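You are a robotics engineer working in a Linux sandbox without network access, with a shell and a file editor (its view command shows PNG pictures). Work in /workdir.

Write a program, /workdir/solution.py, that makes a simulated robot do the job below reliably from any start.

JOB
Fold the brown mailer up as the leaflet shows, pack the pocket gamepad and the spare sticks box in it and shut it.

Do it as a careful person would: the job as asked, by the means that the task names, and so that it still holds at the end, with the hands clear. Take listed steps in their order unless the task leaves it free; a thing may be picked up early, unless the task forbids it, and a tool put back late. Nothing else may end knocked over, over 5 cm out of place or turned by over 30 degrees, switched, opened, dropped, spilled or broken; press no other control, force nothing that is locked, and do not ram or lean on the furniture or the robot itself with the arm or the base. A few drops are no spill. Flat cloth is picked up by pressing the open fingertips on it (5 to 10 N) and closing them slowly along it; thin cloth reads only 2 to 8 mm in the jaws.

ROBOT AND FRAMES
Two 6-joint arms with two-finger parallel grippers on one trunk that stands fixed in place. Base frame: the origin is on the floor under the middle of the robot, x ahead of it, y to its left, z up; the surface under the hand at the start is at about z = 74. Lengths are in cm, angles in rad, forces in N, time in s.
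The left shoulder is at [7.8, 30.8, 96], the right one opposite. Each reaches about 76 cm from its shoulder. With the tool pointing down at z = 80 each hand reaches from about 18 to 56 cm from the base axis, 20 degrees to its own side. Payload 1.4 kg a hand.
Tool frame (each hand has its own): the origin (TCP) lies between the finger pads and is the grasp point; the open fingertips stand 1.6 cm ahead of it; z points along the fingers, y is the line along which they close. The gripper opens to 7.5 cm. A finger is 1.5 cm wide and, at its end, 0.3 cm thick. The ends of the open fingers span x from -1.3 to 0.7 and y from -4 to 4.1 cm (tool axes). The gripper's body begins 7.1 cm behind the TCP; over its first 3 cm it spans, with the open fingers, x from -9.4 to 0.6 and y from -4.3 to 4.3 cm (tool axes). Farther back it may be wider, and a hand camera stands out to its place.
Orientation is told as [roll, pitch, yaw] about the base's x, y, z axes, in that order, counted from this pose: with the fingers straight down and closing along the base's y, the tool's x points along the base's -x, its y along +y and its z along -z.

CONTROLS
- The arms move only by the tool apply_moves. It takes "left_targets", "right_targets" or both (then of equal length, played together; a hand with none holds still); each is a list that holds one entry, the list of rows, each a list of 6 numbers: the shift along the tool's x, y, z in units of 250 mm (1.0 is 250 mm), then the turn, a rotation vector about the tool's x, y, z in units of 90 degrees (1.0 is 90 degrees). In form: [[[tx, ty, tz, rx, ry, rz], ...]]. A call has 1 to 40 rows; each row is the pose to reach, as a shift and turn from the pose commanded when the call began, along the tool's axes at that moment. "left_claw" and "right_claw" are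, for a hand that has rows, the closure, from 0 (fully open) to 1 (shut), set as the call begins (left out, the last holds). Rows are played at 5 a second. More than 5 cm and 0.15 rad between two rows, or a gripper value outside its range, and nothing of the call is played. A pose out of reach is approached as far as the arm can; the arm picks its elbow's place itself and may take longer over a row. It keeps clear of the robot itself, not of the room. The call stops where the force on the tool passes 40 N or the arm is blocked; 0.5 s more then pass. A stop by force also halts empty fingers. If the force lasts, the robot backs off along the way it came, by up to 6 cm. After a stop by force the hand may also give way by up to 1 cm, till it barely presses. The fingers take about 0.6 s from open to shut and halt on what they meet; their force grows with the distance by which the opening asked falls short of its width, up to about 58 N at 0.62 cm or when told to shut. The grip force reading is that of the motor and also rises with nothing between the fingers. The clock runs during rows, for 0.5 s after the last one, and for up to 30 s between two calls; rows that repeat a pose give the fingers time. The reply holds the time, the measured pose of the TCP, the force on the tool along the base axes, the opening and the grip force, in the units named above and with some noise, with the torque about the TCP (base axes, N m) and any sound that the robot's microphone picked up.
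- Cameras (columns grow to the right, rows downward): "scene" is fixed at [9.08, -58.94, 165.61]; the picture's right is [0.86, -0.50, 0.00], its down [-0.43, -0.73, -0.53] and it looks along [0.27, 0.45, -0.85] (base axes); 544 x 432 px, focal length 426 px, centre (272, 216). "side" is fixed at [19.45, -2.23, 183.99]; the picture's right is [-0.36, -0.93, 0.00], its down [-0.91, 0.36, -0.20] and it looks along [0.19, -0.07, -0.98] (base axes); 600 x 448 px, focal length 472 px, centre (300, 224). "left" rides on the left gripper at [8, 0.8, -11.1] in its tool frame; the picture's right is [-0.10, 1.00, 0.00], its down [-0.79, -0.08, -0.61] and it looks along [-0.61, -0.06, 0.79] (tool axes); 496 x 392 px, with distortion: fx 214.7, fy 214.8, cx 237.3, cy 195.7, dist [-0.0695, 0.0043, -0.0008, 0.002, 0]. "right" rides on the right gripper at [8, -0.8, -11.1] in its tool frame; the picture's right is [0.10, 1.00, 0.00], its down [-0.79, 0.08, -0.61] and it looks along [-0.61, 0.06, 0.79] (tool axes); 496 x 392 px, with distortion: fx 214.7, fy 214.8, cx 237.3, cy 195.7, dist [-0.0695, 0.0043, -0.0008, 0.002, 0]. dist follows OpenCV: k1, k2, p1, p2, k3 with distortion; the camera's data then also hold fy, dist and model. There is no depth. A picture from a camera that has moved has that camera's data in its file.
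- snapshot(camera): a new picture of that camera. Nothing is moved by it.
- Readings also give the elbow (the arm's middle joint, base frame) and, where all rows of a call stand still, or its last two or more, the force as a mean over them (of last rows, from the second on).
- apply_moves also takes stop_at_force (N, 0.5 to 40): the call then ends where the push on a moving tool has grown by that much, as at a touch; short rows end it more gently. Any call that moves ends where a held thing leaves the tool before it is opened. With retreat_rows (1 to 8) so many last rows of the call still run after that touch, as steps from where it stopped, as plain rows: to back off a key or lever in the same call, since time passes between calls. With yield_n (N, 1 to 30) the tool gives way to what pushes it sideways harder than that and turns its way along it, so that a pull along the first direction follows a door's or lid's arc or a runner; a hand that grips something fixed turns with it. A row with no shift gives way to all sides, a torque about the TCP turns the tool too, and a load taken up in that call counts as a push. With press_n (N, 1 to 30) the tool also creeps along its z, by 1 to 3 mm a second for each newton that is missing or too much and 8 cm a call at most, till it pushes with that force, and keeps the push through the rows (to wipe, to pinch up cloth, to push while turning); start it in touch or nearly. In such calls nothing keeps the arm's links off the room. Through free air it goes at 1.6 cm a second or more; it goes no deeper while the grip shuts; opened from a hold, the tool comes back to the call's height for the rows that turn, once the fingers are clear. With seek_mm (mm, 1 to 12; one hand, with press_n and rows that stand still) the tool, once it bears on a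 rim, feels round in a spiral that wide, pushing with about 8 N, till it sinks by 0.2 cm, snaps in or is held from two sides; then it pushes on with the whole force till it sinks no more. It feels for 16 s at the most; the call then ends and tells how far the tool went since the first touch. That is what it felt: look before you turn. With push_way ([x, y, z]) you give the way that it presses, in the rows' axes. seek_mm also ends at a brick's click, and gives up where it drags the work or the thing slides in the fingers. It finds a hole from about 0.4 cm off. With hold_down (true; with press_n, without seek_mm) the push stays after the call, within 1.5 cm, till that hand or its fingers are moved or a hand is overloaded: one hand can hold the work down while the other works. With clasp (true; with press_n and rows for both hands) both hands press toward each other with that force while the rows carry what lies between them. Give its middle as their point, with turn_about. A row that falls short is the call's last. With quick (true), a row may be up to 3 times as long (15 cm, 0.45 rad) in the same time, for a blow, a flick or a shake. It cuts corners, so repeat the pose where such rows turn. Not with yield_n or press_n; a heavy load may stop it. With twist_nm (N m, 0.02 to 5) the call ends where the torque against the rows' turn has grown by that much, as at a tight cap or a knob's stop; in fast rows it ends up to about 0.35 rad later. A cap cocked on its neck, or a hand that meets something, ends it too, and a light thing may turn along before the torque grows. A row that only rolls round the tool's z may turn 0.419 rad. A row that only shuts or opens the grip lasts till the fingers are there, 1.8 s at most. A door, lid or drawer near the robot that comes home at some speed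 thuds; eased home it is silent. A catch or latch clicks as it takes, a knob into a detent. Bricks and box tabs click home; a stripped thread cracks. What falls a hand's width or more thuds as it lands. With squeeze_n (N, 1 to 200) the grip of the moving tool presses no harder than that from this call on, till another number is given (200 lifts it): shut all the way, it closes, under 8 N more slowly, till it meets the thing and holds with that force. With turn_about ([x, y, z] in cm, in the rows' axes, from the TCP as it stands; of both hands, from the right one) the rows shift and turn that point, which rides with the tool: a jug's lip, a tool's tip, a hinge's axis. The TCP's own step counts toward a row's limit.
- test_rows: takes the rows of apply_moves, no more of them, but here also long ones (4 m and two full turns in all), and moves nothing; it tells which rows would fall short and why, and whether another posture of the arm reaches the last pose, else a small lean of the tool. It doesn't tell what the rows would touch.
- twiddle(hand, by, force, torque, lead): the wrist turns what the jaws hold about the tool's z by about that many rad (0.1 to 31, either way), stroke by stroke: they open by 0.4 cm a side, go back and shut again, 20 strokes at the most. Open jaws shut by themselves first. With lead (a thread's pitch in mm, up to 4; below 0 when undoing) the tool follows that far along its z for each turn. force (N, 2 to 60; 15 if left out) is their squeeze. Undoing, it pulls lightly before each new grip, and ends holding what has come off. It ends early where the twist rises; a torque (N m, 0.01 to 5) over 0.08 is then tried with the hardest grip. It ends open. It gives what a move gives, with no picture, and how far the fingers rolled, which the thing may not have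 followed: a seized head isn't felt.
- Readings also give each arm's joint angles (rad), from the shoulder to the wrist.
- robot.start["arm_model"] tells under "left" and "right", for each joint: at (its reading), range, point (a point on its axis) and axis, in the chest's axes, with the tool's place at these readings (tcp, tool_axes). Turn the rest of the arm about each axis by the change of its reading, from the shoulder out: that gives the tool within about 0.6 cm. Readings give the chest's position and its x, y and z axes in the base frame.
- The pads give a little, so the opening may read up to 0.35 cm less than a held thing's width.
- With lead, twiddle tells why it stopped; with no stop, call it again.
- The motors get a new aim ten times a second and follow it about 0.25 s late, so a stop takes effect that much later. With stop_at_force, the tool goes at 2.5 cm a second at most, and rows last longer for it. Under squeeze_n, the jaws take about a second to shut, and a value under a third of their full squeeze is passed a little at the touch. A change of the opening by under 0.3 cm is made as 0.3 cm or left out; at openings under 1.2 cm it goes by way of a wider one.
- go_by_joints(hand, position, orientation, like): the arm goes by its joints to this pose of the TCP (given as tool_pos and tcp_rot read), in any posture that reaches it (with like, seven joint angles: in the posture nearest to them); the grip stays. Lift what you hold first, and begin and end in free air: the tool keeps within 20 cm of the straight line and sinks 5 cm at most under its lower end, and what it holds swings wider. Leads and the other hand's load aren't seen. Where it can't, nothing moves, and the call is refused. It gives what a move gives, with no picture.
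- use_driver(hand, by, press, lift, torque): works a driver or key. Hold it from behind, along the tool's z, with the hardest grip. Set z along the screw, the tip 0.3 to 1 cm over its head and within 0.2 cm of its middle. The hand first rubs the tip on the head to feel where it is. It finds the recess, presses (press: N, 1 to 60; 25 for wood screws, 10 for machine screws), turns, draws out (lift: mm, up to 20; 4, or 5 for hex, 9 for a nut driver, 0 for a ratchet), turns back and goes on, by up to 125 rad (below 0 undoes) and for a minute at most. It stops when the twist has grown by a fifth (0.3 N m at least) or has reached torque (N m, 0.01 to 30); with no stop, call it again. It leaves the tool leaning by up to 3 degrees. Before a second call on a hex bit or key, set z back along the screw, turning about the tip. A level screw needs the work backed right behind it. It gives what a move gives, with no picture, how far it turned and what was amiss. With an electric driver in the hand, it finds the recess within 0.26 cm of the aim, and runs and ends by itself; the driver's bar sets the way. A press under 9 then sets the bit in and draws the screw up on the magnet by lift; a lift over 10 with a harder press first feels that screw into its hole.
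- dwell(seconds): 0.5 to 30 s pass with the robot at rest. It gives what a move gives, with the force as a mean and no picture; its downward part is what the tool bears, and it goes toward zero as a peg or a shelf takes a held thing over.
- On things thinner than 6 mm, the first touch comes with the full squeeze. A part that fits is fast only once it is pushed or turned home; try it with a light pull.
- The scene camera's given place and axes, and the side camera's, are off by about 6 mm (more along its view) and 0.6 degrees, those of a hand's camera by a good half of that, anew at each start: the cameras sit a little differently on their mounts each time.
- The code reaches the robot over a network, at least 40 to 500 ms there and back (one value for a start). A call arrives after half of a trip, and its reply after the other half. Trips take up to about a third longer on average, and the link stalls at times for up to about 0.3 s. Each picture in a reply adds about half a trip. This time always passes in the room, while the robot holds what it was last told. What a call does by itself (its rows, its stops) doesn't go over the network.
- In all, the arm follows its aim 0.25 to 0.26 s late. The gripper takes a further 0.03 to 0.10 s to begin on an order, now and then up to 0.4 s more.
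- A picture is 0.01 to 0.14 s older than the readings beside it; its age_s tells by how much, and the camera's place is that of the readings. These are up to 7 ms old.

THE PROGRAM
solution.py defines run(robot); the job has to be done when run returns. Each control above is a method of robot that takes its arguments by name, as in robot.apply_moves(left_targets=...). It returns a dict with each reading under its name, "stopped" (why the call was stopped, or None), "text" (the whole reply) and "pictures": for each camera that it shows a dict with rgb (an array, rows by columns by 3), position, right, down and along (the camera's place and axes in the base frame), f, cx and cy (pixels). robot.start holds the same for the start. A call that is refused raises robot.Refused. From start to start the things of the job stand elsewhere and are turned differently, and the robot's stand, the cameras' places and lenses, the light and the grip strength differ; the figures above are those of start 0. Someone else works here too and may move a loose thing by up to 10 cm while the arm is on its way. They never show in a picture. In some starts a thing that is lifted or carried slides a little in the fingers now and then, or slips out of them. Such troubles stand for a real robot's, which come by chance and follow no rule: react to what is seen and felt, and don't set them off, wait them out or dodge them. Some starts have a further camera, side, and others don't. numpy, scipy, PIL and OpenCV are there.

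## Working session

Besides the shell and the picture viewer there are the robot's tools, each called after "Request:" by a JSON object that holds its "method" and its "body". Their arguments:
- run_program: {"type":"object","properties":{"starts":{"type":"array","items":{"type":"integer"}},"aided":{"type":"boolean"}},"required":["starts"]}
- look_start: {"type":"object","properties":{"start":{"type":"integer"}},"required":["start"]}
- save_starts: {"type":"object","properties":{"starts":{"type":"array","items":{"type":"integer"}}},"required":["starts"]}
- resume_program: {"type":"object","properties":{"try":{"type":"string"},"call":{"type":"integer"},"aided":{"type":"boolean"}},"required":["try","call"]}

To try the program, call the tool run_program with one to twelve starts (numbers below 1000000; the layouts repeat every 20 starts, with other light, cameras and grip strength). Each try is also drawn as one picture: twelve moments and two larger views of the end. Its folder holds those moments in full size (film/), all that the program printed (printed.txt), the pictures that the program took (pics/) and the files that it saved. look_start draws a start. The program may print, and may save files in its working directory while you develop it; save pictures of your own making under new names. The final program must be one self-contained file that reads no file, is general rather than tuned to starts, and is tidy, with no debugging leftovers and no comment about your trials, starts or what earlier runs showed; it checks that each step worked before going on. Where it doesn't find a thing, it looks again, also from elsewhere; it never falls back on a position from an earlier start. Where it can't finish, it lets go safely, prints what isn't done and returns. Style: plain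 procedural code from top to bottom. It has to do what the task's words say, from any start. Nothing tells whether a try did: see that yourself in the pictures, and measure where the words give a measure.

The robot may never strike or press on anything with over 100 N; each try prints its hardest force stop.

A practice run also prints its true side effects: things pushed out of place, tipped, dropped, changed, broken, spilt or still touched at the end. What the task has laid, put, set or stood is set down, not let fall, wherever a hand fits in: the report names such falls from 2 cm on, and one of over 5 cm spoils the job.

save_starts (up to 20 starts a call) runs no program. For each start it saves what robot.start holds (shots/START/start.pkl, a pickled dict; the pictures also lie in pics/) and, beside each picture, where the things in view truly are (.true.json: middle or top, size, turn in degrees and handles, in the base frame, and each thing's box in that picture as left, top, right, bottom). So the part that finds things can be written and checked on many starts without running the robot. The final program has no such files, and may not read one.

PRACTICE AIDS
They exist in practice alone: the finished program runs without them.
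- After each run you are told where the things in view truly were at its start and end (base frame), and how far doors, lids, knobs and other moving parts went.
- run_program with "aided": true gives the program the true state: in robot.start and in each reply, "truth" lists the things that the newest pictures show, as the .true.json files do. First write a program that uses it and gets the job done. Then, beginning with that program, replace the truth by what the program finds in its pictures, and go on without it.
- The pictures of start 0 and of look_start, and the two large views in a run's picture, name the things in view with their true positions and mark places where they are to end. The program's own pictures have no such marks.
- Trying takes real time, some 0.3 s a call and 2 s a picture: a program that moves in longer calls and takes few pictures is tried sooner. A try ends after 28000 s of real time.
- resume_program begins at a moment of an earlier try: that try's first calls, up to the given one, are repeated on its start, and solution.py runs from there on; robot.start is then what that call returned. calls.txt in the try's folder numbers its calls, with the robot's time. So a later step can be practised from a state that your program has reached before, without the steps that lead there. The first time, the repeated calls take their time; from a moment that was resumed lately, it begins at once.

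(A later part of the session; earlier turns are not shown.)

Request:
{"method": "run_program", "body": {"starts": [0,1,2,4,7,9,10,11,13,15,16,18], "aided": true}}

```text
start 0: the program ran to its end; ended at 65 s after 66 calls; force stops 0; side effects: none; picture: runs/058_start0/film.png
truly, at the start (base frame, cm): brown mailer middle [34.0, -6.4, 74.1], turned -78.0 degrees; pocket gamepad middle [46.7, 14.8, 74.8], turned -161.0 degrees; brown mailer inside top [34.4, -6.3, 74.3], turned -78.0 degrees; spare sticks box middle [49.3, -37.7, 75.0], turned -107.0 degrees; battery cell middle [46.3, -54.4, 74.9], turned -90.0 degrees; battery cell middle [50.3, -54.4, 74.9], turned -90.0 degrees; inner parts tray middle [51.5, -54.4, 74.4], turned -90.0 degrees; lower shell middle [48.0, -72.0, 75.8], turned -90.0 degrees; speaker middle [53.7, -54.4, 74.9], turned -90.0 degrees; brown mailer left inner wall middle [29.9, 13.1, 74.1], turned to 0.0 degrees (shut 90.0, open 0.0); rumble motor middle [57.1, -57.0, 75.4], turned -90.0 degrees; rumble motor middle [57.1, -51.8, 75.4], turned -90.0 degrees; brown mailer left wall top middle [30.6, 9.7, 74.1], turned to 0.0 degrees (shut 90.0, open 0.0); brown mailer right inner wall middle [38.1, -25.9, 74.1], turned to 0.0 degrees (shut 90.0, open 0.0); brown mailer left outer wall middle [31.3, 6.3, 74.1], turned to -0.0 degrees (shut 90.0, open 0.0); direction pad middle [46.7, -86.9, 75.4], turned -90.0 degrees
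truly, at the end (base frame, cm): brown mailer middle [34.0, -6.4, 74.1], turned -78.0 degrees; pocket gamepad middle [46.7, 14.8, 74.8], turned -161.0 degrees; brown mailer inside top [34.4, -6.3, 74.3], turned -78.0 degrees; spare sticks box middle [49.3, -37.7, 75.0], turned -107.0 degrees; brown mailer left lid wing middle [48.8, 7.9, 74.1], turned to 0.0 degrees (shut 90.0, open 0.0); brown mailer left back ear middle [40.0, 7.1, 74.1], turned to 0.0 degrees (shut 90.0, open 0.0); duster middle [60.5, 20.7, 76.1], its own corners [[57.4, 17.1, 74.1], [64.0, 11.8, 74.1], [55.4, 15.6, 74.1], [67.3, 24.4, 74.1]], 18% lying open; rumble motor middle [57.1, -51.8, 75.4], turned -90.0 degrees; battery cell middle [50.3, -54.4, 74.9], turned -90.0 degrees; speaker middle [53.7, -54.4, 74.9], turned -90.0 degrees; battery cell middle [46.3, -54.4, 74.9], turned -90.0 degrees; inner parts tray middle [51.5, -54.4, 74.4], turned -90.0 degrees; brown mailer right inner wall middle [38.1, -25.9, 74.1], turned to 0.0 degrees (shut 90.0, open 0.0); brown mailer lid middle [51.0, -2.8, 74.1], turned to -0.0 degrees (shut 90.0, open 0.0); brown mailer left wall top middle [30.6, 9.7, 74.1], turned to 0.0 degrees (shut 90.0, open 0.0); brown mailer left inner wall middle [29.9, 13.1, 74.1], turned to 0.0 degrees (shut 90.0, open 0.0)
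truly, parts that move: brown mailer left inner wall turns from 90 (shut) to 0 (open) degrees: 0 at the start, 0 to 0 on the way, 0 at the end; brown mailer left wall top turns from 90 (shut) to 0 (open) degrees: 0 at the start, 0 to 0 on the way, 0 at the end; brown mailer right inner wall turns from 90 (shut) to 0 (open) degrees: 0 at the start, 0 to 0 on the way, 0 at the end; brown mailer left outer wall turns from 90 (shut) to 0 (open) degrees: -0 at the start, -0 to -0 on the way, -0 at the end; brown mailer left back ear turns from 90 (shut) to 0 (open) degrees: 0 at the start, 0 to 0 on the way, 0 at the end; brown mailer left front ear turns from 90 (shut) to 0 (open) degrees: -0 at the start, -0 to -0 on the way, -0 at the end; brown mailer left lid wing turns from 90 (shut) to 0 (open) degrees: 0 at the start, 0 to 0 on the way, 0 at the end; brown mailer back wall turns from 90 (shut) to 0 (open) degrees: -0 at the start, -0 to -0 on the way, -0 at the end
found [35.5 -5.5 16. ] 0.8214722202397945 truth [34.  -6.4 74.1 12.   0. ]
[307, 292, 279, 222, 251, 185, 192, 253, 230, 254, 218, 187, 161, 201, 217, 197, 320, 284]
[0.37 0.48 0.33 0.54 0.36 0.39 0.41 0.25 0.48 0.38 0.52 0.7  0.51 0.45 0.79 0.66 0.42 0.24]
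box [32.41 -6.2  11.57] [34.  -6.4 74.1 12.   0. ]
{'left': array([-0.34,  0.12,  0.19,  1.83, -2.07, -4.12, -0.09,  0.42,  0.08,  0.25, -0.66,  0.02]), 'right': array([-0.53,  0.31,  0.47,  2.93, -1.94,  4.13,  0.1 , -0.42, -0.09, -0.4 , -0.73, -0.02])}
MARK cal call 55 t 51.6
hover t=53 (34.0,-6.4,12.0,0.0)  | l(17.9,17.4,12.4) off(-0.2,-0.4,0.4) F(-7,2,-2) w7.51 g0
low t=55 (34.0,-6.4,12.0,0.0)  | l(18.1,17.3,4.9) off(-0.1,-0.4,0.4) F(0,0,2) w7.51 g0
hover t=61 (34.0,-6.4,12.0,0.0)  | r(10.1,-33.9,12.4) off(-0.2,0.3,0.4) F(-7,2,-0) w7.51 g0
low t=62 (34.0,-6.4,12.0,0.0)  | r(9.9,-33.8,4.7) off(-0.4,0.4,0.2) F(-3,0,1) w7.51 g0

start 1: the program ran to its end; ended at 62 s after 66 calls; force stops 0; side effects: none; picture: runs/058_start1/film.png
truly, at the start (base frame, cm): brown mailer middle [38.1, -2.0, 74.1], turned -115.0 degrees; pocket gamepad middle [49.6, 25.4, 74.8], turned -104.0 degrees; brown mailer inside top [38.4, -2.2, 74.3], turned -115.0 degrees; spare sticks box middle [53.9, -32.0, 75.0], turned -121.0 degrees; battery cell middle [51.3, -49.4, 74.9], turned -90.0 degrees; battery cell middle [55.3, -49.4, 74.9], turned -90.0 degrees; inner parts tray middle [56.5, -49.4, 74.4], turned -90.0 degrees; lower shell middle [53.0, -67.0, 75.8], turned -90.0 degrees; speaker middle [58.7, -49.4, 74.9], turned -90.0 degrees; rumble motor middle [62.1, -52.0, 75.4], turned -90.0 degrees; rumble motor middle [62.1, -46.8, 75.4], turned -90.0 degrees; brown mailer right inner wall middle [29.6, -20.0, 74.1], turned to 0.0 degrees (shut 90.0, open 0.0); brown mailer left front ear middle [35.4, 12.5, 74.1], turned to -0.0 degrees (shut 90.0, open 0.0); brown mailer left inner wall middle [46.6, 16.0, 74.1], turned to 0.0 degrees (shut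 90.0, open 0.0); direction pad middle [51.7, -81.9, 75.4], turned -90.0 degrees; brown mailer right wall top middle [31.1, -16.9, 74.1], turned to 0.0 degrees (shut 90.0, open 0.0)
truly, at the end (base frame, cm): brown mailer middle [38.1, -2.0, 74.1], turned -115.0 degrees; pocket gamepad middle [49.6, 25.4, 74.8], turned -104.0 degrees; brown mailer inside top [38.4, -2.2, 74.3], turned -115.0 degrees; spare sticks box middle [53.9, -32.0, 75.0], turned -121.0 degrees; brown mailer left inner wall middle [46.6, 16.0, 74.1], turned to 0.0 degrees (shut 90.0, open 0.0); duster middle [65.5, 25.7, 76.1], its own corners [[62.4, 22.1, 74.1], [69.0, 16.8, 74.1], [60.4, 20.6, 74.1], [72.3, 29.4, 74.1]], 18% lying open; brown mailer left wall top middle [45.1, 12.9, 74.1], turned to 0.0 degrees (shut 90.0, open 0.0); brown mailer right lid wing middle [49.2, -19.4, 74.1], turned to 0.0 degrees (shut 90.0, open 0.0); rumble motor middle [62.1, -46.8, 75.4], turned -90.0 degrees; brown mailer left outer wall middle [43.6, 9.8, 74.1], turned to -0.0 degrees (shut 90.0, open 0.0); battery cell middle [55.3, -49.4, 74.9], turned -90.0 degrees; speaker middle [58.7, -49.4, 74.9], turned -90.0 degrees; battery cell middle [51.3, -49.4, 74.9], turned -90.0 degrees; inner parts tray middle [56.5, -49.4, 74.4], turned -90.0 degrees; brown mailer tuck flap middle [61.4, -13.0, 74.1], turned to -0.0 degrees (shut 90.0, open 0.0); brown mailer left front ear middle [35.4, 12.5, 74.1], turned to -0.0 degrees (shut 90.0, open 0.0)
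truly, parts that move: brown mailer right inner wall turns from 90 (shut) to 0 (open) degrees: 0 at the start, 0 to 0 on the way, 0 at the end; brown mailer left front ear turns from 90 (shut) to 0 (open) degrees: -0 at the start, -0 to -0 on the way, -0 at the end; brown mailer left inner wall turns from 90 (shut) to 0 (open) degrees: 0 at the start, 0 to 0 on the way, 0 at the end; brown mailer right wall top turns from 90 (shut) to 0 (open) degrees: 0 at the start, 0 to 0 on the way, 0 at the end; brown mailer left outer wall turns from 90 (shut) to 0 (open) degrees: -0 at the start, -0 to -0 on the way, -0 at the end; brown mailer left wall top turns from 90 (shut) to 0 (open) degrees: 0 at the start, 0 to 0 on the way, 0 at the end; brown mailer front wall turns from 90 (shut) to 0 (open) degrees: 0 at the start, 0 to 0 on the way, 0 at the end; brown mailer left back ear turns from 90 (shut) to 0 (open) degrees: 0 at the start, 0 to 0 on the way, 0 at the end
found [ 36.5  -1.5 -32. ] 0.6634726394368723 truth [ 38.1  -2.   74.1 -25.    0. ]
[258, 305, 274, 261, 226, 186, 201, 230, 179, 258, 204, 210, 204, 201, 274, 234, 269, 303]
[0.33 0.62 0.55 0.32 0.43 0.53 0.35 0.32 0.46 0.63 0.61 0.46 0.61 0.64 0.25 0.34 0.42 0.4 ]
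box [ 36.25  -2.39 -25.82] [ 38.1  -2.   74.1 -25.    0. ]
{'left': array([ 0.18,  0.21, -0.25,  1.64, -0.55,  4.62, -0.56,  0.22,  0.  ,  0.15, -0.54,  0.06]), 'right': array([-1.  ,  0.06, -0.33,  6.22, -0.91,  2.15,  0.57, -0.22, -0.66, -0.35, -0.43, -0.05])}
MARK cal call 55 t 47.1
hover t=52 (38.1,-2.0,-25.0,0.0)  | l(-0.1,30.3,11.2) off(-0.3,-0.5,-0.8) F(-7,2,-1) w7.49 g0
low t=53 (38.1,-2.0,-25.0,0.0)  | l(-0.3,30.2,3.7) off(-0.5,-0.5,-0.8) F(1,0,1) w7.49 g0
hover t=59 (38.1,-2.0,-25.0,0.0)  | r(29.3,-18.6,13.2) off(0.6,0.1,1.2) F(-9,0,-2) w7.49 g0
low t=60 (38.1,-2.0,-25.0,0.0)  | r(29.0,-18.7,5.3) off(0.3,0.2,0.8) F(1,1,1) w7.49 g0

start 2: the program ran to its end; ended at 71 s after 66 calls; force stops 0; side effects: none; picture: runs/058_start2/film.png
truly, at the start (base frame, cm): brown mailer middle [27.3, 9.7, 74.1], turned -103.0 degrees; pocket gamepad middle [41.6, 34.6, 74.8], turned 82.0 degrees; brown mailer inside top [27.6, 9.6, 74.3], turned -103.0 degrees; spare sticks box middle [40.7, -21.1, 75.0], turned -69.0 degrees; brown mailer right outer wall middle [24.4, -3.0, 74.1], turned to -0.0 degrees (shut 90.0, open 0.0); brown mailer right wall top middle [23.7, -6.4, 74.1], turned to 0.0 degrees (shut 90.0, open 0.0); brown mailer right back ear middle [33.1, -3.9, 74.1], turned to 0.0 degrees (shut 90.0, open 0.0); brown mailer right inner wall middle [22.9, -9.7, 74.1], turned to 0.0 degrees (shut 90.0, open 0.0); brown mailer left wall top middle [30.8, 25.8, 74.1], turned to 0.0 degrees (shut 90.0, open 0.0); brown mailer left inner wall middle [31.6, 29.1, 74.1], turned to 0.0 degrees (shut 90.0, open 0.0); brown mailer left outer wall middle [30.1, 22.4, 74.1], turned to -0.0 degrees (shut 90.0, open 0.0); brown mailer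 right front ear middle [16.2, -0.1, 74.1], turned to -0.0 degrees (shut 90.0, open 0.0); brown mailer back wall middle [35.9, 7.8, 74.1], turned to -0.0 degrees (shut 90.0, open 0.0); brown mailer left front ear middle [21.4, 23.3, 74.1], turned to -0.0 degrees (shut 90.0, open 0.0); brown mailer right lid wing middle [41.9, -4.8, 74.1], turned to 0.0 degrees (shut 90.0, open 0.0); brown mailer left back ear middle [38.3, 19.5, 74.1], turned to 0.0 degrees (shut 90.0, open 0.0)
truly, at the end (base frame, cm): brown mailer middle [27.3, 9.7, 74.1], turned -103.0 degrees; pocket gamepad middle [41.6, 34.6, 74.8], turned 82.0 degrees; brown mailer inside top [27.6, 9.6, 74.3], turned -103.0 degrees; spare sticks box middle [40.7, -21.1, 75.0], turned -69.0 degrees; duster middle [55.5, 35.8, 76.1], its own corners [[52.3, 32.1, 74.1], [59.0, 26.8, 74.1], [50.4, 30.6, 74.1], [62.3, 39.4, 74.1]], 18% lying open; brown mailer left inner wall middle [31.6, 29.1, 74.1], turned to 0.0 degrees (shut 90.0, open 0.0); brown mailer left wall top middle [30.8, 25.8, 74.1], turned to 0.0 degrees (shut 90.0, open 0.0); brown mailer left back ear middle [38.3, 19.5, 74.1], turned to 0.0 degrees (shut 90.0, open 0.0); brown mailer right lid wing middle [41.9, -4.8, 74.1], turned to 0.0 degrees (shut 90.0, open 0.0); brown mailer left outer wall middle [30.1, 22.4, 74.1], turned to -0.0 degrees (shut 90.0, open 0.0); battery cell middle [41.3, -39.4, 74.9], turned -90.0 degrees; brown mailer left lid wing middle [46.7, 16.7, 74.1], turned to 0.0 degrees (shut 90.0, open 0.0); rumble motor middle [52.1, -36.8, 75.4], turned -90.0 degrees; battery cell middle [45.3, -39.4, 74.9], turned -90.0 degrees; inner parts tray middle [46.5, -39.4, 74.4], turned -90.0 degrees; speaker middle [48.7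, -39.4, 74.9], turned -90.0 degrees
truly, parts that move: brown mailer right outer wall turns from 90 (shut) to 0 (open) degrees: -0 at the start, -0 to -0 on the way, -0 at the end; brown mailer right wall top turns from 90 (shut) to 0 (open) degrees: 0 at the start, 0 to 0 on the way, 0 at the end; brown mailer right back ear turns from 90 (shut) to 0 (open) degrees: 0 at the start, 0 to 0 on the way, 0 at the end; brown mailer right inner wall turns from 90 (shut) to 0 (open) degrees: 0 at the start, 0 to 0 on the way, 0 at the end; brown mailer left wall top turns from 90 (shut) to 0 (open) degrees: 0 at the start, 0 to 0 on the way, 0 at the end; brown mailer left inner wall turns from 90 (shut) to 0 (open) degrees: 0 at the start, 0 to 0 on the way, 0 at the end; brown mailer left outer wall turns from 90 (shut) to 0 (open) degrees: -0 at the start, -0 to -0 on the way, -0 at the end; brown mailer right front ear turns from 90 (shut) to 0 (open) degrees: -0 at the start, -0 to -0 on the way, -0 at the end
found [ 28.    9.5 -16. ] 0.7886702008928571 truth [ 27.3   9.7  74.1 -13.    0. ]
[264, 175, 232, 198, 173, 145, 157, 224, 206, 195, 201, 233, 146, 205, 206, 171, 212, 201]
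[0.42 0.52 0.34 0.59 0.32 1.02 0.46 0.55 0.86 0.53 0.51 0.52 0.48 0.61 0.4  0.55 0.55 0.44]
box [ 26.17   9.59 -12.2 ] [ 27.3   9.7  74.1 -13.    0. ]
{'left': array([-0.84,  0.07,  0.15,  3.06, -2.15,  3.06,  0.48,  0.37, -0.29,  0.59, -0.56,  0.  ]), 'right': array([ 0.16,  0.26, -0.18, -0.2 , -0.69,  0.95, -0.48, -0.37,  0.18, -0.38, -1.01, -0.01])}
MARK cal call 55 t 53.9
hover t=58 (27.3,9.7,-13.0,0.0)  | l(9.7,27.7,11.3) off(-0.1,-0.0,-0.7) F(-5,0,-1) w7.49 g0
low t=60 (27.3,9.7,-13.0,0.0)  | l(9.4,27.6,3.7) off(-0.4,-0.0,-0.8) F(-2,2,2) w7.49 g0
hover t=67 (27.3,9.7,-13.0,0.0)  | r(20.9,-26.7,12.2) off(0.2,0.1,0.2) F(-5,-1,-1) w7.49 g0
low t=69 (27.3,9.7,-13.0,0.0)  | r(20.8,-26.8,4.6) off(0.1,0.1,0.1) F(1,-0,2) w7.49 g0

start 4: the program ran to its end; ended at 55 s after 66 calls; force stops 0; side effects: none; picture: runs/058_start4/film.png
truly, at the start (base frame, cm): brown mailer middle [36.6, 8.2, 74.1], turned -95.0 degrees; pocket gamepad middle [54.1, 38.7, 74.8], turned 122.0 degrees; brown mailer inside top [36.9, 8.1, 74.3], turned -95.0 degrees; spare sticks box middle [49.7, -18.0, 75.0], turned -78.0 degrees; brown mailer left front ear middle [29.0, 20.9, 74.1], turned to -0.0 degrees (shut 90.0, open 0.0); battery cell middle [51.3, -39.4, 74.9], turned -90.0 degrees; brown mailer front wall middle [27.8, 8.9, 74.1], turned to 0.0 degrees (shut 90.0, open 0.0); brown mailer left outer wall middle [37.7, 21.1, 74.1], turned to -0.0 degrees (shut 90.0, open 0.0); brown mailer left wall top middle [38.0, 24.6, 74.1], turned to 0.0 degrees (shut 90.0, open 0.0); lower shell middle [53.0, -57.0, 75.8], turned -90.0 degrees; battery cell middle [55.3, -39.4, 74.9], turned -90.0 degrees; brown mailer left inner wall middle [38.3, 28.0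, 74.1], turned to 0.0 degrees (shut 90.0, open 0.0); inner parts tray middle [56.5, -39.4, 74.4], turned -90.0 degrees; speaker middle [58.7, -39.4, 74.9], turned -90.0 degrees; brown mailer left back ear middle [46.2, 19.4, 74.1], turned to 0.0 degrees (shut 90.0, open 0.0); brown mailer back wall middle [45.3, 7.4, 74.1], turned to -0.0 degrees (shut 90.0, open 0.0)
truly, at the end (base frame, cm): brown mailer middle [36.6, 8.2, 74.1], turned -95.0 degrees; pocket gamepad middle [54.1, 38.7, 74.8], turned 122.0 degrees; brown mailer inside top [36.9, 8.1, 74.3], turned -95.0 degrees; spare sticks box middle [49.7, -18.0, 75.0], turned -78.0 degrees; duster middle [65.5, 35.7, 76.1], its own corners [[62.4, 32.1, 74.1], [69.0, 26.8, 74.1], [60.4, 30.6, 74.1], [72.3, 39.4, 74.1]], 18% lying open; brown mailer right lid wing middle [53.0, -4.3, 74.1], turned to 0.0 degrees (shut 90.0, open 0.0); brown mailer right back ear middle [44.1, -4.5, 74.1], turned to 0.0 degrees (shut 90.0, open 0.0); brown mailer right inner wall middle [34.8, -11.7, 74.1], turned to 0.0 degrees (shut 90.0, open 0.0); brown mailer right wall top middle [35.1, -8.3, 74.1], turned to 0.0 degrees (shut 90.0, open 0.0); brown mailer right outer wall middle [35.4, -4.8, 74.1], turned to -0.0 degrees (shut 90.0, open 0.0); brown mailer left inner wall middle [38.3, 28.0, 74.1], turned to 0.0 degrees (shut 90.0, open 0.0); battery cell middle [51.3, -39.4, 74.9], turned -90.0 degrees; brown mailer left back ear middle [46.2, 19.4, 74.1], turned to 0.0 degrees (shut 90.0, open 0.0); brown mailer left lid wing middle [54.9, 17.6, 74.1], turned to 0.0 degrees (shut 90.0, open 0.0); rumble motor middle [62.1, -36.8, 75.4], turned -90.0 degrees; brown mailer left wall top middle [38.0, 24.6, 74.1], turned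 to 0.0 degrees (shut 90.0, open 0.0)
truly, parts that move: brown mailer left front ear turns from 90 (shut) to 0 (open) degrees: -0 at the start, -0 to -0 on the way, -0 at the end; brown mailer front wall turns from 90 (shut) to 0 (open) degrees: 0 at the start, 0 to 0 on the way, 0 at the end; brown mailer left outer wall turns from 90 (shut) to 0 (open) degrees: -0 at the start, -0 to -0 on the way, -0 at the end; brown mailer left wall top turns from 90 (shut) to 0 (open) degrees: 0 at the start, 0 to 0 on the way, 0 at the end; brown mailer left inner wall turns from 90 (shut) to 0 (open) degrees: 0 at the start, 0 to 0 on the way, 0 at the end; brown mailer left back ear turns from 90 (shut) to 0 (open) degrees: 0 at the start, 0 to 0 on the way, 0 at the end; brown mailer back wall turns from 90 (shut) to 0 (open) degrees: -0 at the start, -0 to -0 on the way, -0 at the end; brown mailer right front ear turns from 90 (shut) to 0 (open) degrees: -0 at the start, -0 to -0 on the way, -0 at the end
found [37.5  9.  -8. ] 0.867521400760916 truth [36.6  8.2 74.1 -5.   0. ]
[313, 250, 272, 236, 201, 194, 201, 281, 221, 278, 209, 234, 220, 191, 249, 219, 323, 283]
[0.25 0.45 0.32 0.4  0.72 0.57 0.48 0.39 0.55 0.42 0.52 0.62 0.38 0.39 0.49 0.58 0.39 0.39]
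box [35.84  7.84 -5.13] [36.6  8.2 74.1 -5.   0. ]
{'left': array([-0.26,  0.26,  0.17,  0.7 , -1.92, -0.76,  0.22,  0.1 ,  0.19,  0.35, -0.95, -0.02]), 'right': array([ 0.21,  0.24, -0.57,  0.99,  0.83, -2.24, -0.21, -0.1 , -0.04, -0.21, -0.72,  0.02])}
MARK cal call 55 t 40.8
hover t=44 (36.6,8.2,-5.0,0.0)  | l(15.4,32.7,12.4) off(-0.0,0.4,0.4) F(-10,-2,-1) w7.50 g0
low t=46 (36.6,8.2,-5.0,0.0)  | l(15.5,32.8,5.1) off(0.1,0.4,0.6) F(-0,0,2) w7.50 g0
hover t=52 (36.6,8.2,-5.0,0.0)  | r(16.1,-24.0,12.2) off(0.1,0.5,0.2) F(-7,-2,-1) w7.50 g0
low t=54 (36.6,8.2,-5.0,0.0)  | r(16.0,-24.0,4.9) off(-0.1,0.5,0.4) F(2,1,1) w7.50 g0

start 7: the program ran to its end; ended at 60 s after 66 calls; force stops 0; side effects: none; picture: runs/058_start7/film.png
truly, at the start (base frame, cm): brown mailer middle [24.5, 4.5, 74.1], turned -97.0 degrees; pocket gamepad middle [39.0, 28.8, 74.8], turned -94.0 degrees; brown mailer inside top [24.9, 4.5, 74.3], turned -97.0 degrees; spare sticks box middle [42.5, -26.8, 75.0], turned -122.0 degrees; brown mailer right back ear middle [31.7, -8.4, 74.1], turned to 0.0 degrees (shut 90.0, open 0.0); brown mailer left back ear middle [34.5, 15.5, 74.1], turned to 0.0 degrees (shut 90.0, open 0.0); brown mailer left lid wing middle [43.1, 13.5, 74.1], turned to 0.0 degrees (shut 90.0, open 0.0); brown mailer right lid wing middle [40.6, -8.4, 74.1], turned to 0.0 degrees (shut 90.0, open 0.0); brown mailer right outer wall middle [23.0, -8.4, 74.1], turned to -0.0 degrees (shut 90.0, open 0.0); brown mailer left outer wall middle [26.0, 17.5, 74.1], turned to -0.0 degrees (shut 90.0, open 0.0); brown mailer right wall top middle [22.6, -11.8, 74.1], turned to 0.0 degrees (shut 90.0, open 0.0); brown mailer left wall top middle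 [26.4, 20.9, 74.1], turned to 0.0 degrees (shut 90.0, open 0.0); brown mailer back wall middle [33.2, 3.5, 74.1], turned to -0.0 degrees (shut 90.0, open 0.0); brown mailer left inner wall middle [26.7, 24.3, 74.1], turned to 0.0 degrees (shut 90.0, open 0.0); brown mailer right inner wall middle [22.2, -15.3, 74.1], turned to 0.0 degrees (shut 90.0, open 0.0); brown mailer lid middle [41.8, 2.6, 74.1], turned to -0.0 degrees (shut 90.0, open 0.0)
truly, at the end (base frame, cm): brown mailer middle [24.5, 4.5, 74.1], turned -97.0 degrees; pocket gamepad middle [44.7, 26.3, 74.8], turned -91.0 degrees; brown mailer inside top [24.9, 4.5, 74.3], turned -97.0 degrees; spare sticks box middle [42.5, -26.8, 75.0], turned -122.0 degrees; brown mailer left inner wall middle [26.7, 24.3, 74.1], turned to 0.0 degrees (shut 90.0, open 0.0); brown mailer left back ear middle [34.5, 15.5, 74.1], turned to 0.0 degrees (shut 90.0, open 0.0); duster middle [55.5, 30.7, 76.1], its own corners [[52.4, 27.1, 74.1], [59.0, 21.8, 74.1], [50.4, 25.6, 74.1], [62.3, 34.4, 74.1]], 18% lying open; brown mailer left wall top middle [26.4, 20.9, 74.1], turned to 0.0 degrees (shut 90.0, open 0.0); brown mailer left lid wing middle [43.1, 13.5, 74.1], turned to 0.0 degrees (shut 90.0, open 0.0); rumble motor middle [52.1, -41.8, 75.4], turned -90.0 degrees; battery cell middle [41.3, -44.4, 74.9], turned -90.0 degrees; battery cell middle [45.3, -44.4, 74.9], turned -90.0 degrees; brown mailer left outer wall middle [26.0, 17.5, 74.1], turned to -0.0 degrees (shut 90.0, open 0.0); inner parts tray middle [46.5, -44.4, 74.4], turned -90.0 degrees; speaker middle [48.7, -44.4, 74.9], turned -90.0 degrees; brown mailer right lid wing middle [40.6, -8.4, 74.1], turned to 0.0 degrees (shut 90.0, open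 0.0)
truly, parts that move: brown mailer right back ear turns from 90 (shut) to 0 (open) degrees: 0 at the start, 0 to 0 on the way, 0 at the end; brown mailer left back ear turns from 90 (shut) to 0 (open) degrees: 0 at the start, 0 to 0 on the way, 0 at the end; brown mailer left lid wing turns from 90 (shut) to 0 (open) degrees: 0 at the start, 0 to 0 on the way, 0 at the end; brown mailer right lid wing turns from 90 (shut) to 0 (open) degrees: 0 at the start, 0 to 0 on the way, 0 at the end; brown mailer right outer wall turns from 90 (shut) to 0 (open) degrees: -0 at the start, -0 to -0 on the way, -0 at the end; brown mailer left outer wall turns from 90 (shut) to 0 (open) degrees: -0 at the start, -0 to -0 on the way, -0 at the end; brown mailer right wall top turns from 90 (shut) to 0 (open) degrees: 0 at the start, 0 to 0 on the way, 0 at the end; brown mailer left wall top turns from 90 (shut) to 0 (open) degrees: 0 at the start, 0 to 0 on the way, 0 at the end
found [24.5  5.  -8. ] 0.7335403175446238 truth [24.5  4.5 74.1 -7.   0. ]
[234, 185, 190, 182, 175, 139, 160, 206, 168, 185, 191, 193, 137, 171, 211, 158, 207, 195]
[0.2  0.6  0.68 0.47 0.62 1.11 0.75 0.54 0.94 0.4  0.49 0.55 0.76 0.21 0.39 0.29 0.43 0.19]
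box [23.8   4.44 -6.68] [24.5  4.5 74.1 -7.   0. ]
{'left': array([-0.07,  0.06,  0.15,  1.  , -0.97, -0.61,  0.26,  0.12,  0.11,  0.17, -0.85, -0.08]), 'right': array([ 0.48, -0.14, -0.05,  0.51,  1.82,  3.03, -0.25, -0.12, -0.02, -0.24, -0.51,  0.08])}
MARK cal call 55 t 45.7
hover t=50 (24.5,4.5,-7.0,0.0)  | l(12.5,25.4,12.2) off(0.1,-0.5,0.2) F(-3,1,0) w7.51 g0
   THING pocket gamepad (39.0,28.8,-94.0) -> (44.5,26.4,-92.0) z 74.8 tilt 0
low t=51 (24.5,4.5,-7.0,0.0)  | l(12.2,25.5,4.5) off(-0.1,-0.5,0.0) F(-0,1,2) w7.51 g0
hover t=56 (24.5,4.5,-7.0,0.0)  | r(22.0,-28.6,12.2) off(-0.2,0.3,0.2) F(-6,-0,-1) w7.51 g0
low t=58 (24.5,4.5,-7.0,0.0)  | r(22.4,-28.6,4.6) off(0.2,0.2,0.1) F(2,0,1) w7.51 g0

start 9: the program ran to its end; ended at 62 s after 66 calls; force stops 0; side effects: none; picture: runs/058_start9/film.png
truly, at the start (base frame, cm): brown mailer middle [33.0, -2.5, 74.1], turned -67.0 degrees; pocket gamepad middle [54.3, 24.2, 74.8], turned 72.0 degrees; brown mailer inside top [33.3, -2.4, 74.3], turned -67.0 degrees; spare sticks box middle [53.6, -34.3, 75.0], turned -108.0 degrees; brown mailer left outer wall middle [27.9, 9.5, 74.1], turned to -0.0 degrees (shut 90.0, open 0.0); brown mailer left back ear middle [36.3, 11.9, 74.1], turned to 0.0 degrees (shut 90.0, open 0.0); brown mailer left wall top middle [26.6, 12.7, 74.1], turned to 0.0 degrees (shut 90.0, open 0.0); brown mailer left inner wall middle [25.2, 15.8, 74.1], turned to 0.0 degrees (shut 90.0, open 0.0); brown mailer back wall middle [41.1, 0.9, 74.1], turned to -0.0 degrees (shut 90.0, open 0.0); brown mailer left front ear middle [20.3, 5.2, 74.1], turned to -0.0 degrees (shut 90.0, open 0.0); brown mailer left lid wing middle [44.8, 14.4, 74.1], turned to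 0.0 degrees (shut 90.0, open 0.0); brown mailer front wall middle [24.9, -5.9, 74.1], turned to 0.0 degrees (shut 90.0, open 0.0); brown mailer lid middle [49.0, 4.2, 74.1], turned to -0.0 degrees (shut 90.0, open 0.0); battery cell middle [51.3, -49.4, 74.9], turned -90.0 degrees; brown mailer right back ear middle [45.6, -10.2, 74.1], turned to 0.0 degrees (shut 90.0, open 0.0); brown mailer right outer wall middle [38.0, -14.5, 74.1], turned to -0.0 degrees (shut 90.0, open 0.0)
truly, at the end (base frame, cm): brown mailer middle [33.0, -2.5, 74.1], turned -67.0 degrees; pocket gamepad middle [54.3, 24.2, 74.8], turned 72.0 degrees; brown mailer inside top [33.3, -2.4, 74.3], turned -67.0 degrees; spare sticks box middle [53.6, -34.3, 75.0], turned -108.0 degrees; duster middle [65.5, 25.7, 76.1], its own corners [[62.4, 22.1, 74.1], [69.0, 16.8, 74.1], [60.4, 20.6, 74.1], [72.3, 29.4, 74.1]], 18% lying open; rumble motor middle [62.1, -46.8, 75.4], turned -90.0 degrees; battery cell middle [55.3, -49.4, 74.9], turned -90.0 degrees; brown mailer left lid wing middle [44.8, 14.4, 74.1], turned to 0.0 degrees (shut 90.0, open 0.0); speaker middle [58.7, -49.4, 74.9], turned -90.0 degrees; battery cell middle [51.3, -49.4, 74.9], turned -90.0 degrees; inner parts tray middle [56.5, -49.4, 74.4], turned -90.0 degrees; brown mailer tuck flap middle [56.7, 7.4, 74.1], turned to -0.0 degrees (shut 90.0, open 0.0); rumble motor middle [62.1, -52.0, 75.4], turned -90.0 degrees; brown mailer right inner wall middle [40.7, -20.9, 74.1], turned to 0.0 degrees (shut 90.0, open 0.0); brown mailer lid middle [49.0, 4.2, 74.1], turned to -0.0 degrees (shut 90.0, open 0.0); gamepad board middle [71.6, -50.6, 75.5], turned -90.0 degrees
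truly, parts that move: brown mailer left outer wall turns from 90 (shut) to 0 (open) degrees: -0 at the start, -0 to -0 on the way, -0 at the end; brown mailer left back ear turns from 90 (shut) to 0 (open) degrees: 0 at the start, 0 to 0 on the way, 0 at the end; brown mailer left wall top turns from 90 (shut) to 0 (open) degrees: 0 at the start, 0 to 0 on the way, 0 at the end; brown mailer left inner wall turns from 90 (shut) to 0 (open) degrees: 0 at the start, 0 to 0 on the way, 0 at the end; brown mailer back wall turns from 90 (shut) to 0 (open) degrees: -0 at the start, -0 to -0 on the way, -0 at the end; brown mailer left front ear turns from 90 (shut) to 0 (open) degrees: -0 at the start, -0 to -0 on the way, -0 at the end; brown mailer left lid wing turns from 90 (shut) to 0 (open) degrees: 0 at the start, 0 to 0 on the way, 0 at the end; brown mailer front wall turns from 90 (shut) to 0 (open) degrees: 0 at the start, 0 to 0 on the way, 0 at the end
found [33.  -2.5 20. ] 0.7753574246532717 truth [33.  -2.5 74.1 23.   0. ]
[292, 293, 238, 224, 204, 173, 167, 244, 217, 260, 225, 243, 184, 219, 240, 180, 274, 292]
[0.43 0.56 0.54 0.48 0.44 0.92 0.72 1.06 0.25 0.73 0.64 0.7  0.45 0.57 0.23 0.55 0.39 0.47]
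box [30.98 -2.7  22.9 ] [33.  -2.5 74.1 23.   0. ]
{'left': array([-0.49,  0.16, -0.51,  4.17, -2.45,  3.68,  0.16,  0.54, -0.24,  0.13, -1.49, -0.03]), 'right': array([-0.17,  0.59,  0.58,  2.04, -1.39, -0.5 , -0.15, -0.54,  0.2 , -0.51, -1.39,  0.03])}
MARK cal call 55 t 46.1
hover t=52 (33.0,-2.5,23.0,0.0)  | l(31.4,15.4,11.9) off(-0.4,-0.4,-0.1) F(-9,2,-1) w7.50 g0
low t=53 (33.0,-2.5,23.0,0.0)  | l(31.7,15.3,4.7) off(-0.1,-0.4,0.2) F(2,-0,1) w7.50 g0
hover t=59 (33.0,-2.5,23.0,0.0)  | r(8.6,-37.6,11.9) off(-0.1,0.3,-0.1) F(-8,0,-1) w7.50 g0
low t=60 (33.0,-2.5,23.0,0.0)  | r(8.4,-37.6,4.7) off(-0.3,0.2,0.2) F(3,1,1) w7.50 g0

start 10: the program ran to its end; ended at 57 s after 66 calls; force stops 0; side effects: none; picture: runs/058_start10/film.png
truly, at the start (base frame, cm): brown mailer middle [34.0, 16.7, 74.1], turned -83.0 degrees; pocket gamepad middle [45.3, 39.8, 74.8], turned -54.0 degrees; brown mailer inside top [34.4, 16.8, 74.3], turned -83.0 degrees; spare sticks box middle [47.5, -12.3, 75.0], turned -97.0 degrees; battery cell middle [46.3, -34.4, 74.9], turned -90.0 degrees; battery cell middle [50.3, -34.4, 74.9], turned -90.0 degrees; inner parts tray middle [51.5, -34.4, 74.4], turned -90.0 degrees; lower shell middle [48.1, -52.0, 75.8], turned -90.0 degrees; speaker middle [53.7, -34.4, 74.9], turned -90.0 degrees; rumble motor middle [57.1, -37.0, 75.4], turned -90.0 degrees; rumble motor middle [57.1, -31.8, 75.4], turned -90.0 degrees; brown mailer left inner wall middle [31.7, 36.5, 74.1], turned to 0.0 degrees (shut 90.0, open 0.0); brown mailer left wall top middle [32.1, 33.1, 74.1], turned to 0.0 degrees (shut 90.0, open 0.0); direction pad middle [46.7, -66.9, 75.4], turned -90.0 degrees; brown mailer left front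 ear middle [24.0, 27.6, 74.1], turned to -0.0 degrees (shut 90.0, open 0.0); brown mailer left outer wall middle [32.5, 29.6, 74.1], turned to -0.0 degrees (shut 90.0, open 0.0)
truly, at the end (base frame, cm): brown mailer middle [34.0, 16.7, 74.1], turned -83.0 degrees; pocket gamepad middle [45.3, 39.8, 74.8], turned -54.0 degrees; brown mailer inside top [34.4, 16.8, 74.3], turned -83.0 degrees; spare sticks box middle [47.5, -12.3, 75.0], turned -97.0 degrees; brown mailer left back ear middle [41.2, 29.7, 74.1], turned to 0.0 degrees (shut 90.0, open 0.0); brown mailer left lid wing middle [50.1, 29.7, 74.1], turned to 0.0 degrees (shut 90.0, open 0.0); brown mailer left inner wall middle [31.7, 36.5, 74.1], turned to 0.0 degrees (shut 90.0, open 0.0); brown mailer right inner wall middle [36.4, -3.0, 74.1], turned to 0.0 degrees (shut 90.0, open 0.0); duster middle [60.5, 40.8, 76.1], its own corners [[57.3, 37.1, 74.1], [64.0, 31.8, 74.1], [55.4, 35.6, 74.1], [67.3, 44.4, 74.1]], 18% lying open; brown mailer left wall top middle [32.1, 33.1, 74.1], turned to 0.0 degrees (shut 90.0, open 0.0); brown mailer left outer wall middle [32.5, 29.6, 74.1], turned to -0.0 degrees (shut 90.0, open 0.0); brown mailer right wall top middle [36.0, 0.4, 74.1], turned to 0.0 degrees (shut 90.0, open 0.0); brown mailer right back ear middle [44.0, 5.8, 74.1], turned to 0.0 degrees (shut 90.0, open 0.0); brown mailer right outer wall middle [35.5, 3.8, 74.1], turned to -0.0 degrees (shut 90.0, open 0.0); brown mailer right lid wing middle [52.7, 7.8, 74.1], turned to 0.0 degrees (shut 90.0, open 0.0); rumble motor middle [57.1, -31.8, 75.4], turned -90.0 degrees
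truly, parts that move: brown mailer left inner wall turns from 90 (shut) to 0 (open) degrees: 0 at the start, 0 to 0 on the way, 0 at the end; brown mailer left wall top turns from 90 (shut) to 0 (open) degrees: 0 at the start, 0 to 0 on the way, 0 at the end; brown mailer left front ear turns from 90 (shut) to 0 (open) degrees: -0 at the start, -0 to -0 on the way, -0 at the end; brown mailer left outer wall turns from 90 (shut) to 0 (open) degrees: -0 at the start, -0 to -0 on the way, -0 at the end; brown mailer right inner wall turns from 90 (shut) to 0 (open) degrees: 0 at the start, 0 to 0 on the way, 0 at the end; brown mailer right wall top turns from 90 (shut) to 0 (open) degrees: 0 at the start, 0 to 0 on the way, 0 at the end; brown mailer right front ear turns from 90 (shut) to 0 (open) degrees: -0 at the start, -0 to -0 on the way, -0 at the end; brown mailer right outer wall turns from 90 (shut) to 0 (open) degrees: -0 at the start, -0 to -0 on the way, -0 at the end
found [33.  16.5  4. ] 0.8019588164090263 truth [34.  16.7 74.1  7.   0. ]
[330, 233, 262, 201, 165, 134, 218, 186, 223, 243, 226, 283, 236, 240, 230, 168, 305, 285]
[0.25 0.29 0.38 0.61 0.59 0.65 0.26 0.47 0.6  0.4  0.36 0.27 0.44 0.5  0.49 0.57 0.37 0.2 ]
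box [34.53 16.69  6.76] [34.  16.7 74.1  7.   0. ]
{'left': array([ 0.28, -0.43, -0.01, -2.41,  1.13,  1.35, -0.05, -0.03,  0.22,  0.18, -0.63, -0.05]), 'right': array([ 0.18,  0.4 , -0.14, -2.04,  0.98, -0.5 ,  0.04,  0.03,  0.44, -0.19, -0.8 ,  0.05])}
MARK cal call 55 t 43.6
hover t=47 (34.0,16.7,7.0,0.0)  | l(13.4,21.6,12.1) off(0.0,-0.1,0.1) F(-6,-0,-0) w7.50 g0
low t=49 (34.0,16.7,7.0,0.0)  | l(13.4,21.8,4.4) off(-0.0,0.1,-0.1) F(0,1,1) w7.50 g0
hover t=55 (34.0,16.7,7.0,0.0)  | r(9.4,-30.0,12.3) off(-0.1,0.3,0.3) F(-8,-4,-1) w7.50 g0
low t=56 (34.0,16.7,7.0,0.0)  | r(9.5,-29.9,4.9) off(-0.0,0.4,0.4) F(1,1,2) w7.50 g0

start 11: the program ran to its end; ended at 65 s after 66 calls; force stops 0; side effects: none; picture: runs/058_start11/film.png
truly, at the start (base frame, cm): brown mailer middle [29.2, -4.8, 74.1], turned -117.0 degrees; pocket gamepad middle [46.8, 22.1, 74.8], turned 4.0 degrees; brown mailer inside top [29.5, -5.0, 74.3], turned -117.0 degrees; spare sticks box middle [45.8, -38.5, 75.0], turned -86.0 degrees; battery cell middle [46.3, -54.4, 74.9], turned -90.0 degrees; battery cell middle [50.3, -54.4, 74.9], turned -90.0 degrees; inner parts tray middle [51.5, -54.4, 74.4], turned -90.0 degrees; lower shell middle [48.0, -72.0, 75.8], turned -90.0 degrees; speaker middle [53.7, -54.4, 74.9], turned -90.0 degrees; rumble motor middle [57.1, -57.0, 75.4], turned -90.0 degrees; rumble motor middle [57.1, -51.8, 75.4], turned -90.0 degrees; brown mailer left inner wall middle [38.2, 12.9, 74.1], turned to 0.0 degrees (shut 90.0, open 0.0); brown mailer left front ear middle [26.9, 9.8, 74.1], turned to -0.0 degrees (shut 90.0, open 0.0); direction pad middle [46.7, -86.9, 75.4], turned -90.0 degrees; brown mailer left wall top middle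 [36.7, 9.8, 74.1], turned to 0.0 degrees (shut 90.0, open 0.0); brown mailer right inner wall middle [20.1, -22.6, 74.1], turned to 0.0 degrees (shut 90.0, open 0.0)
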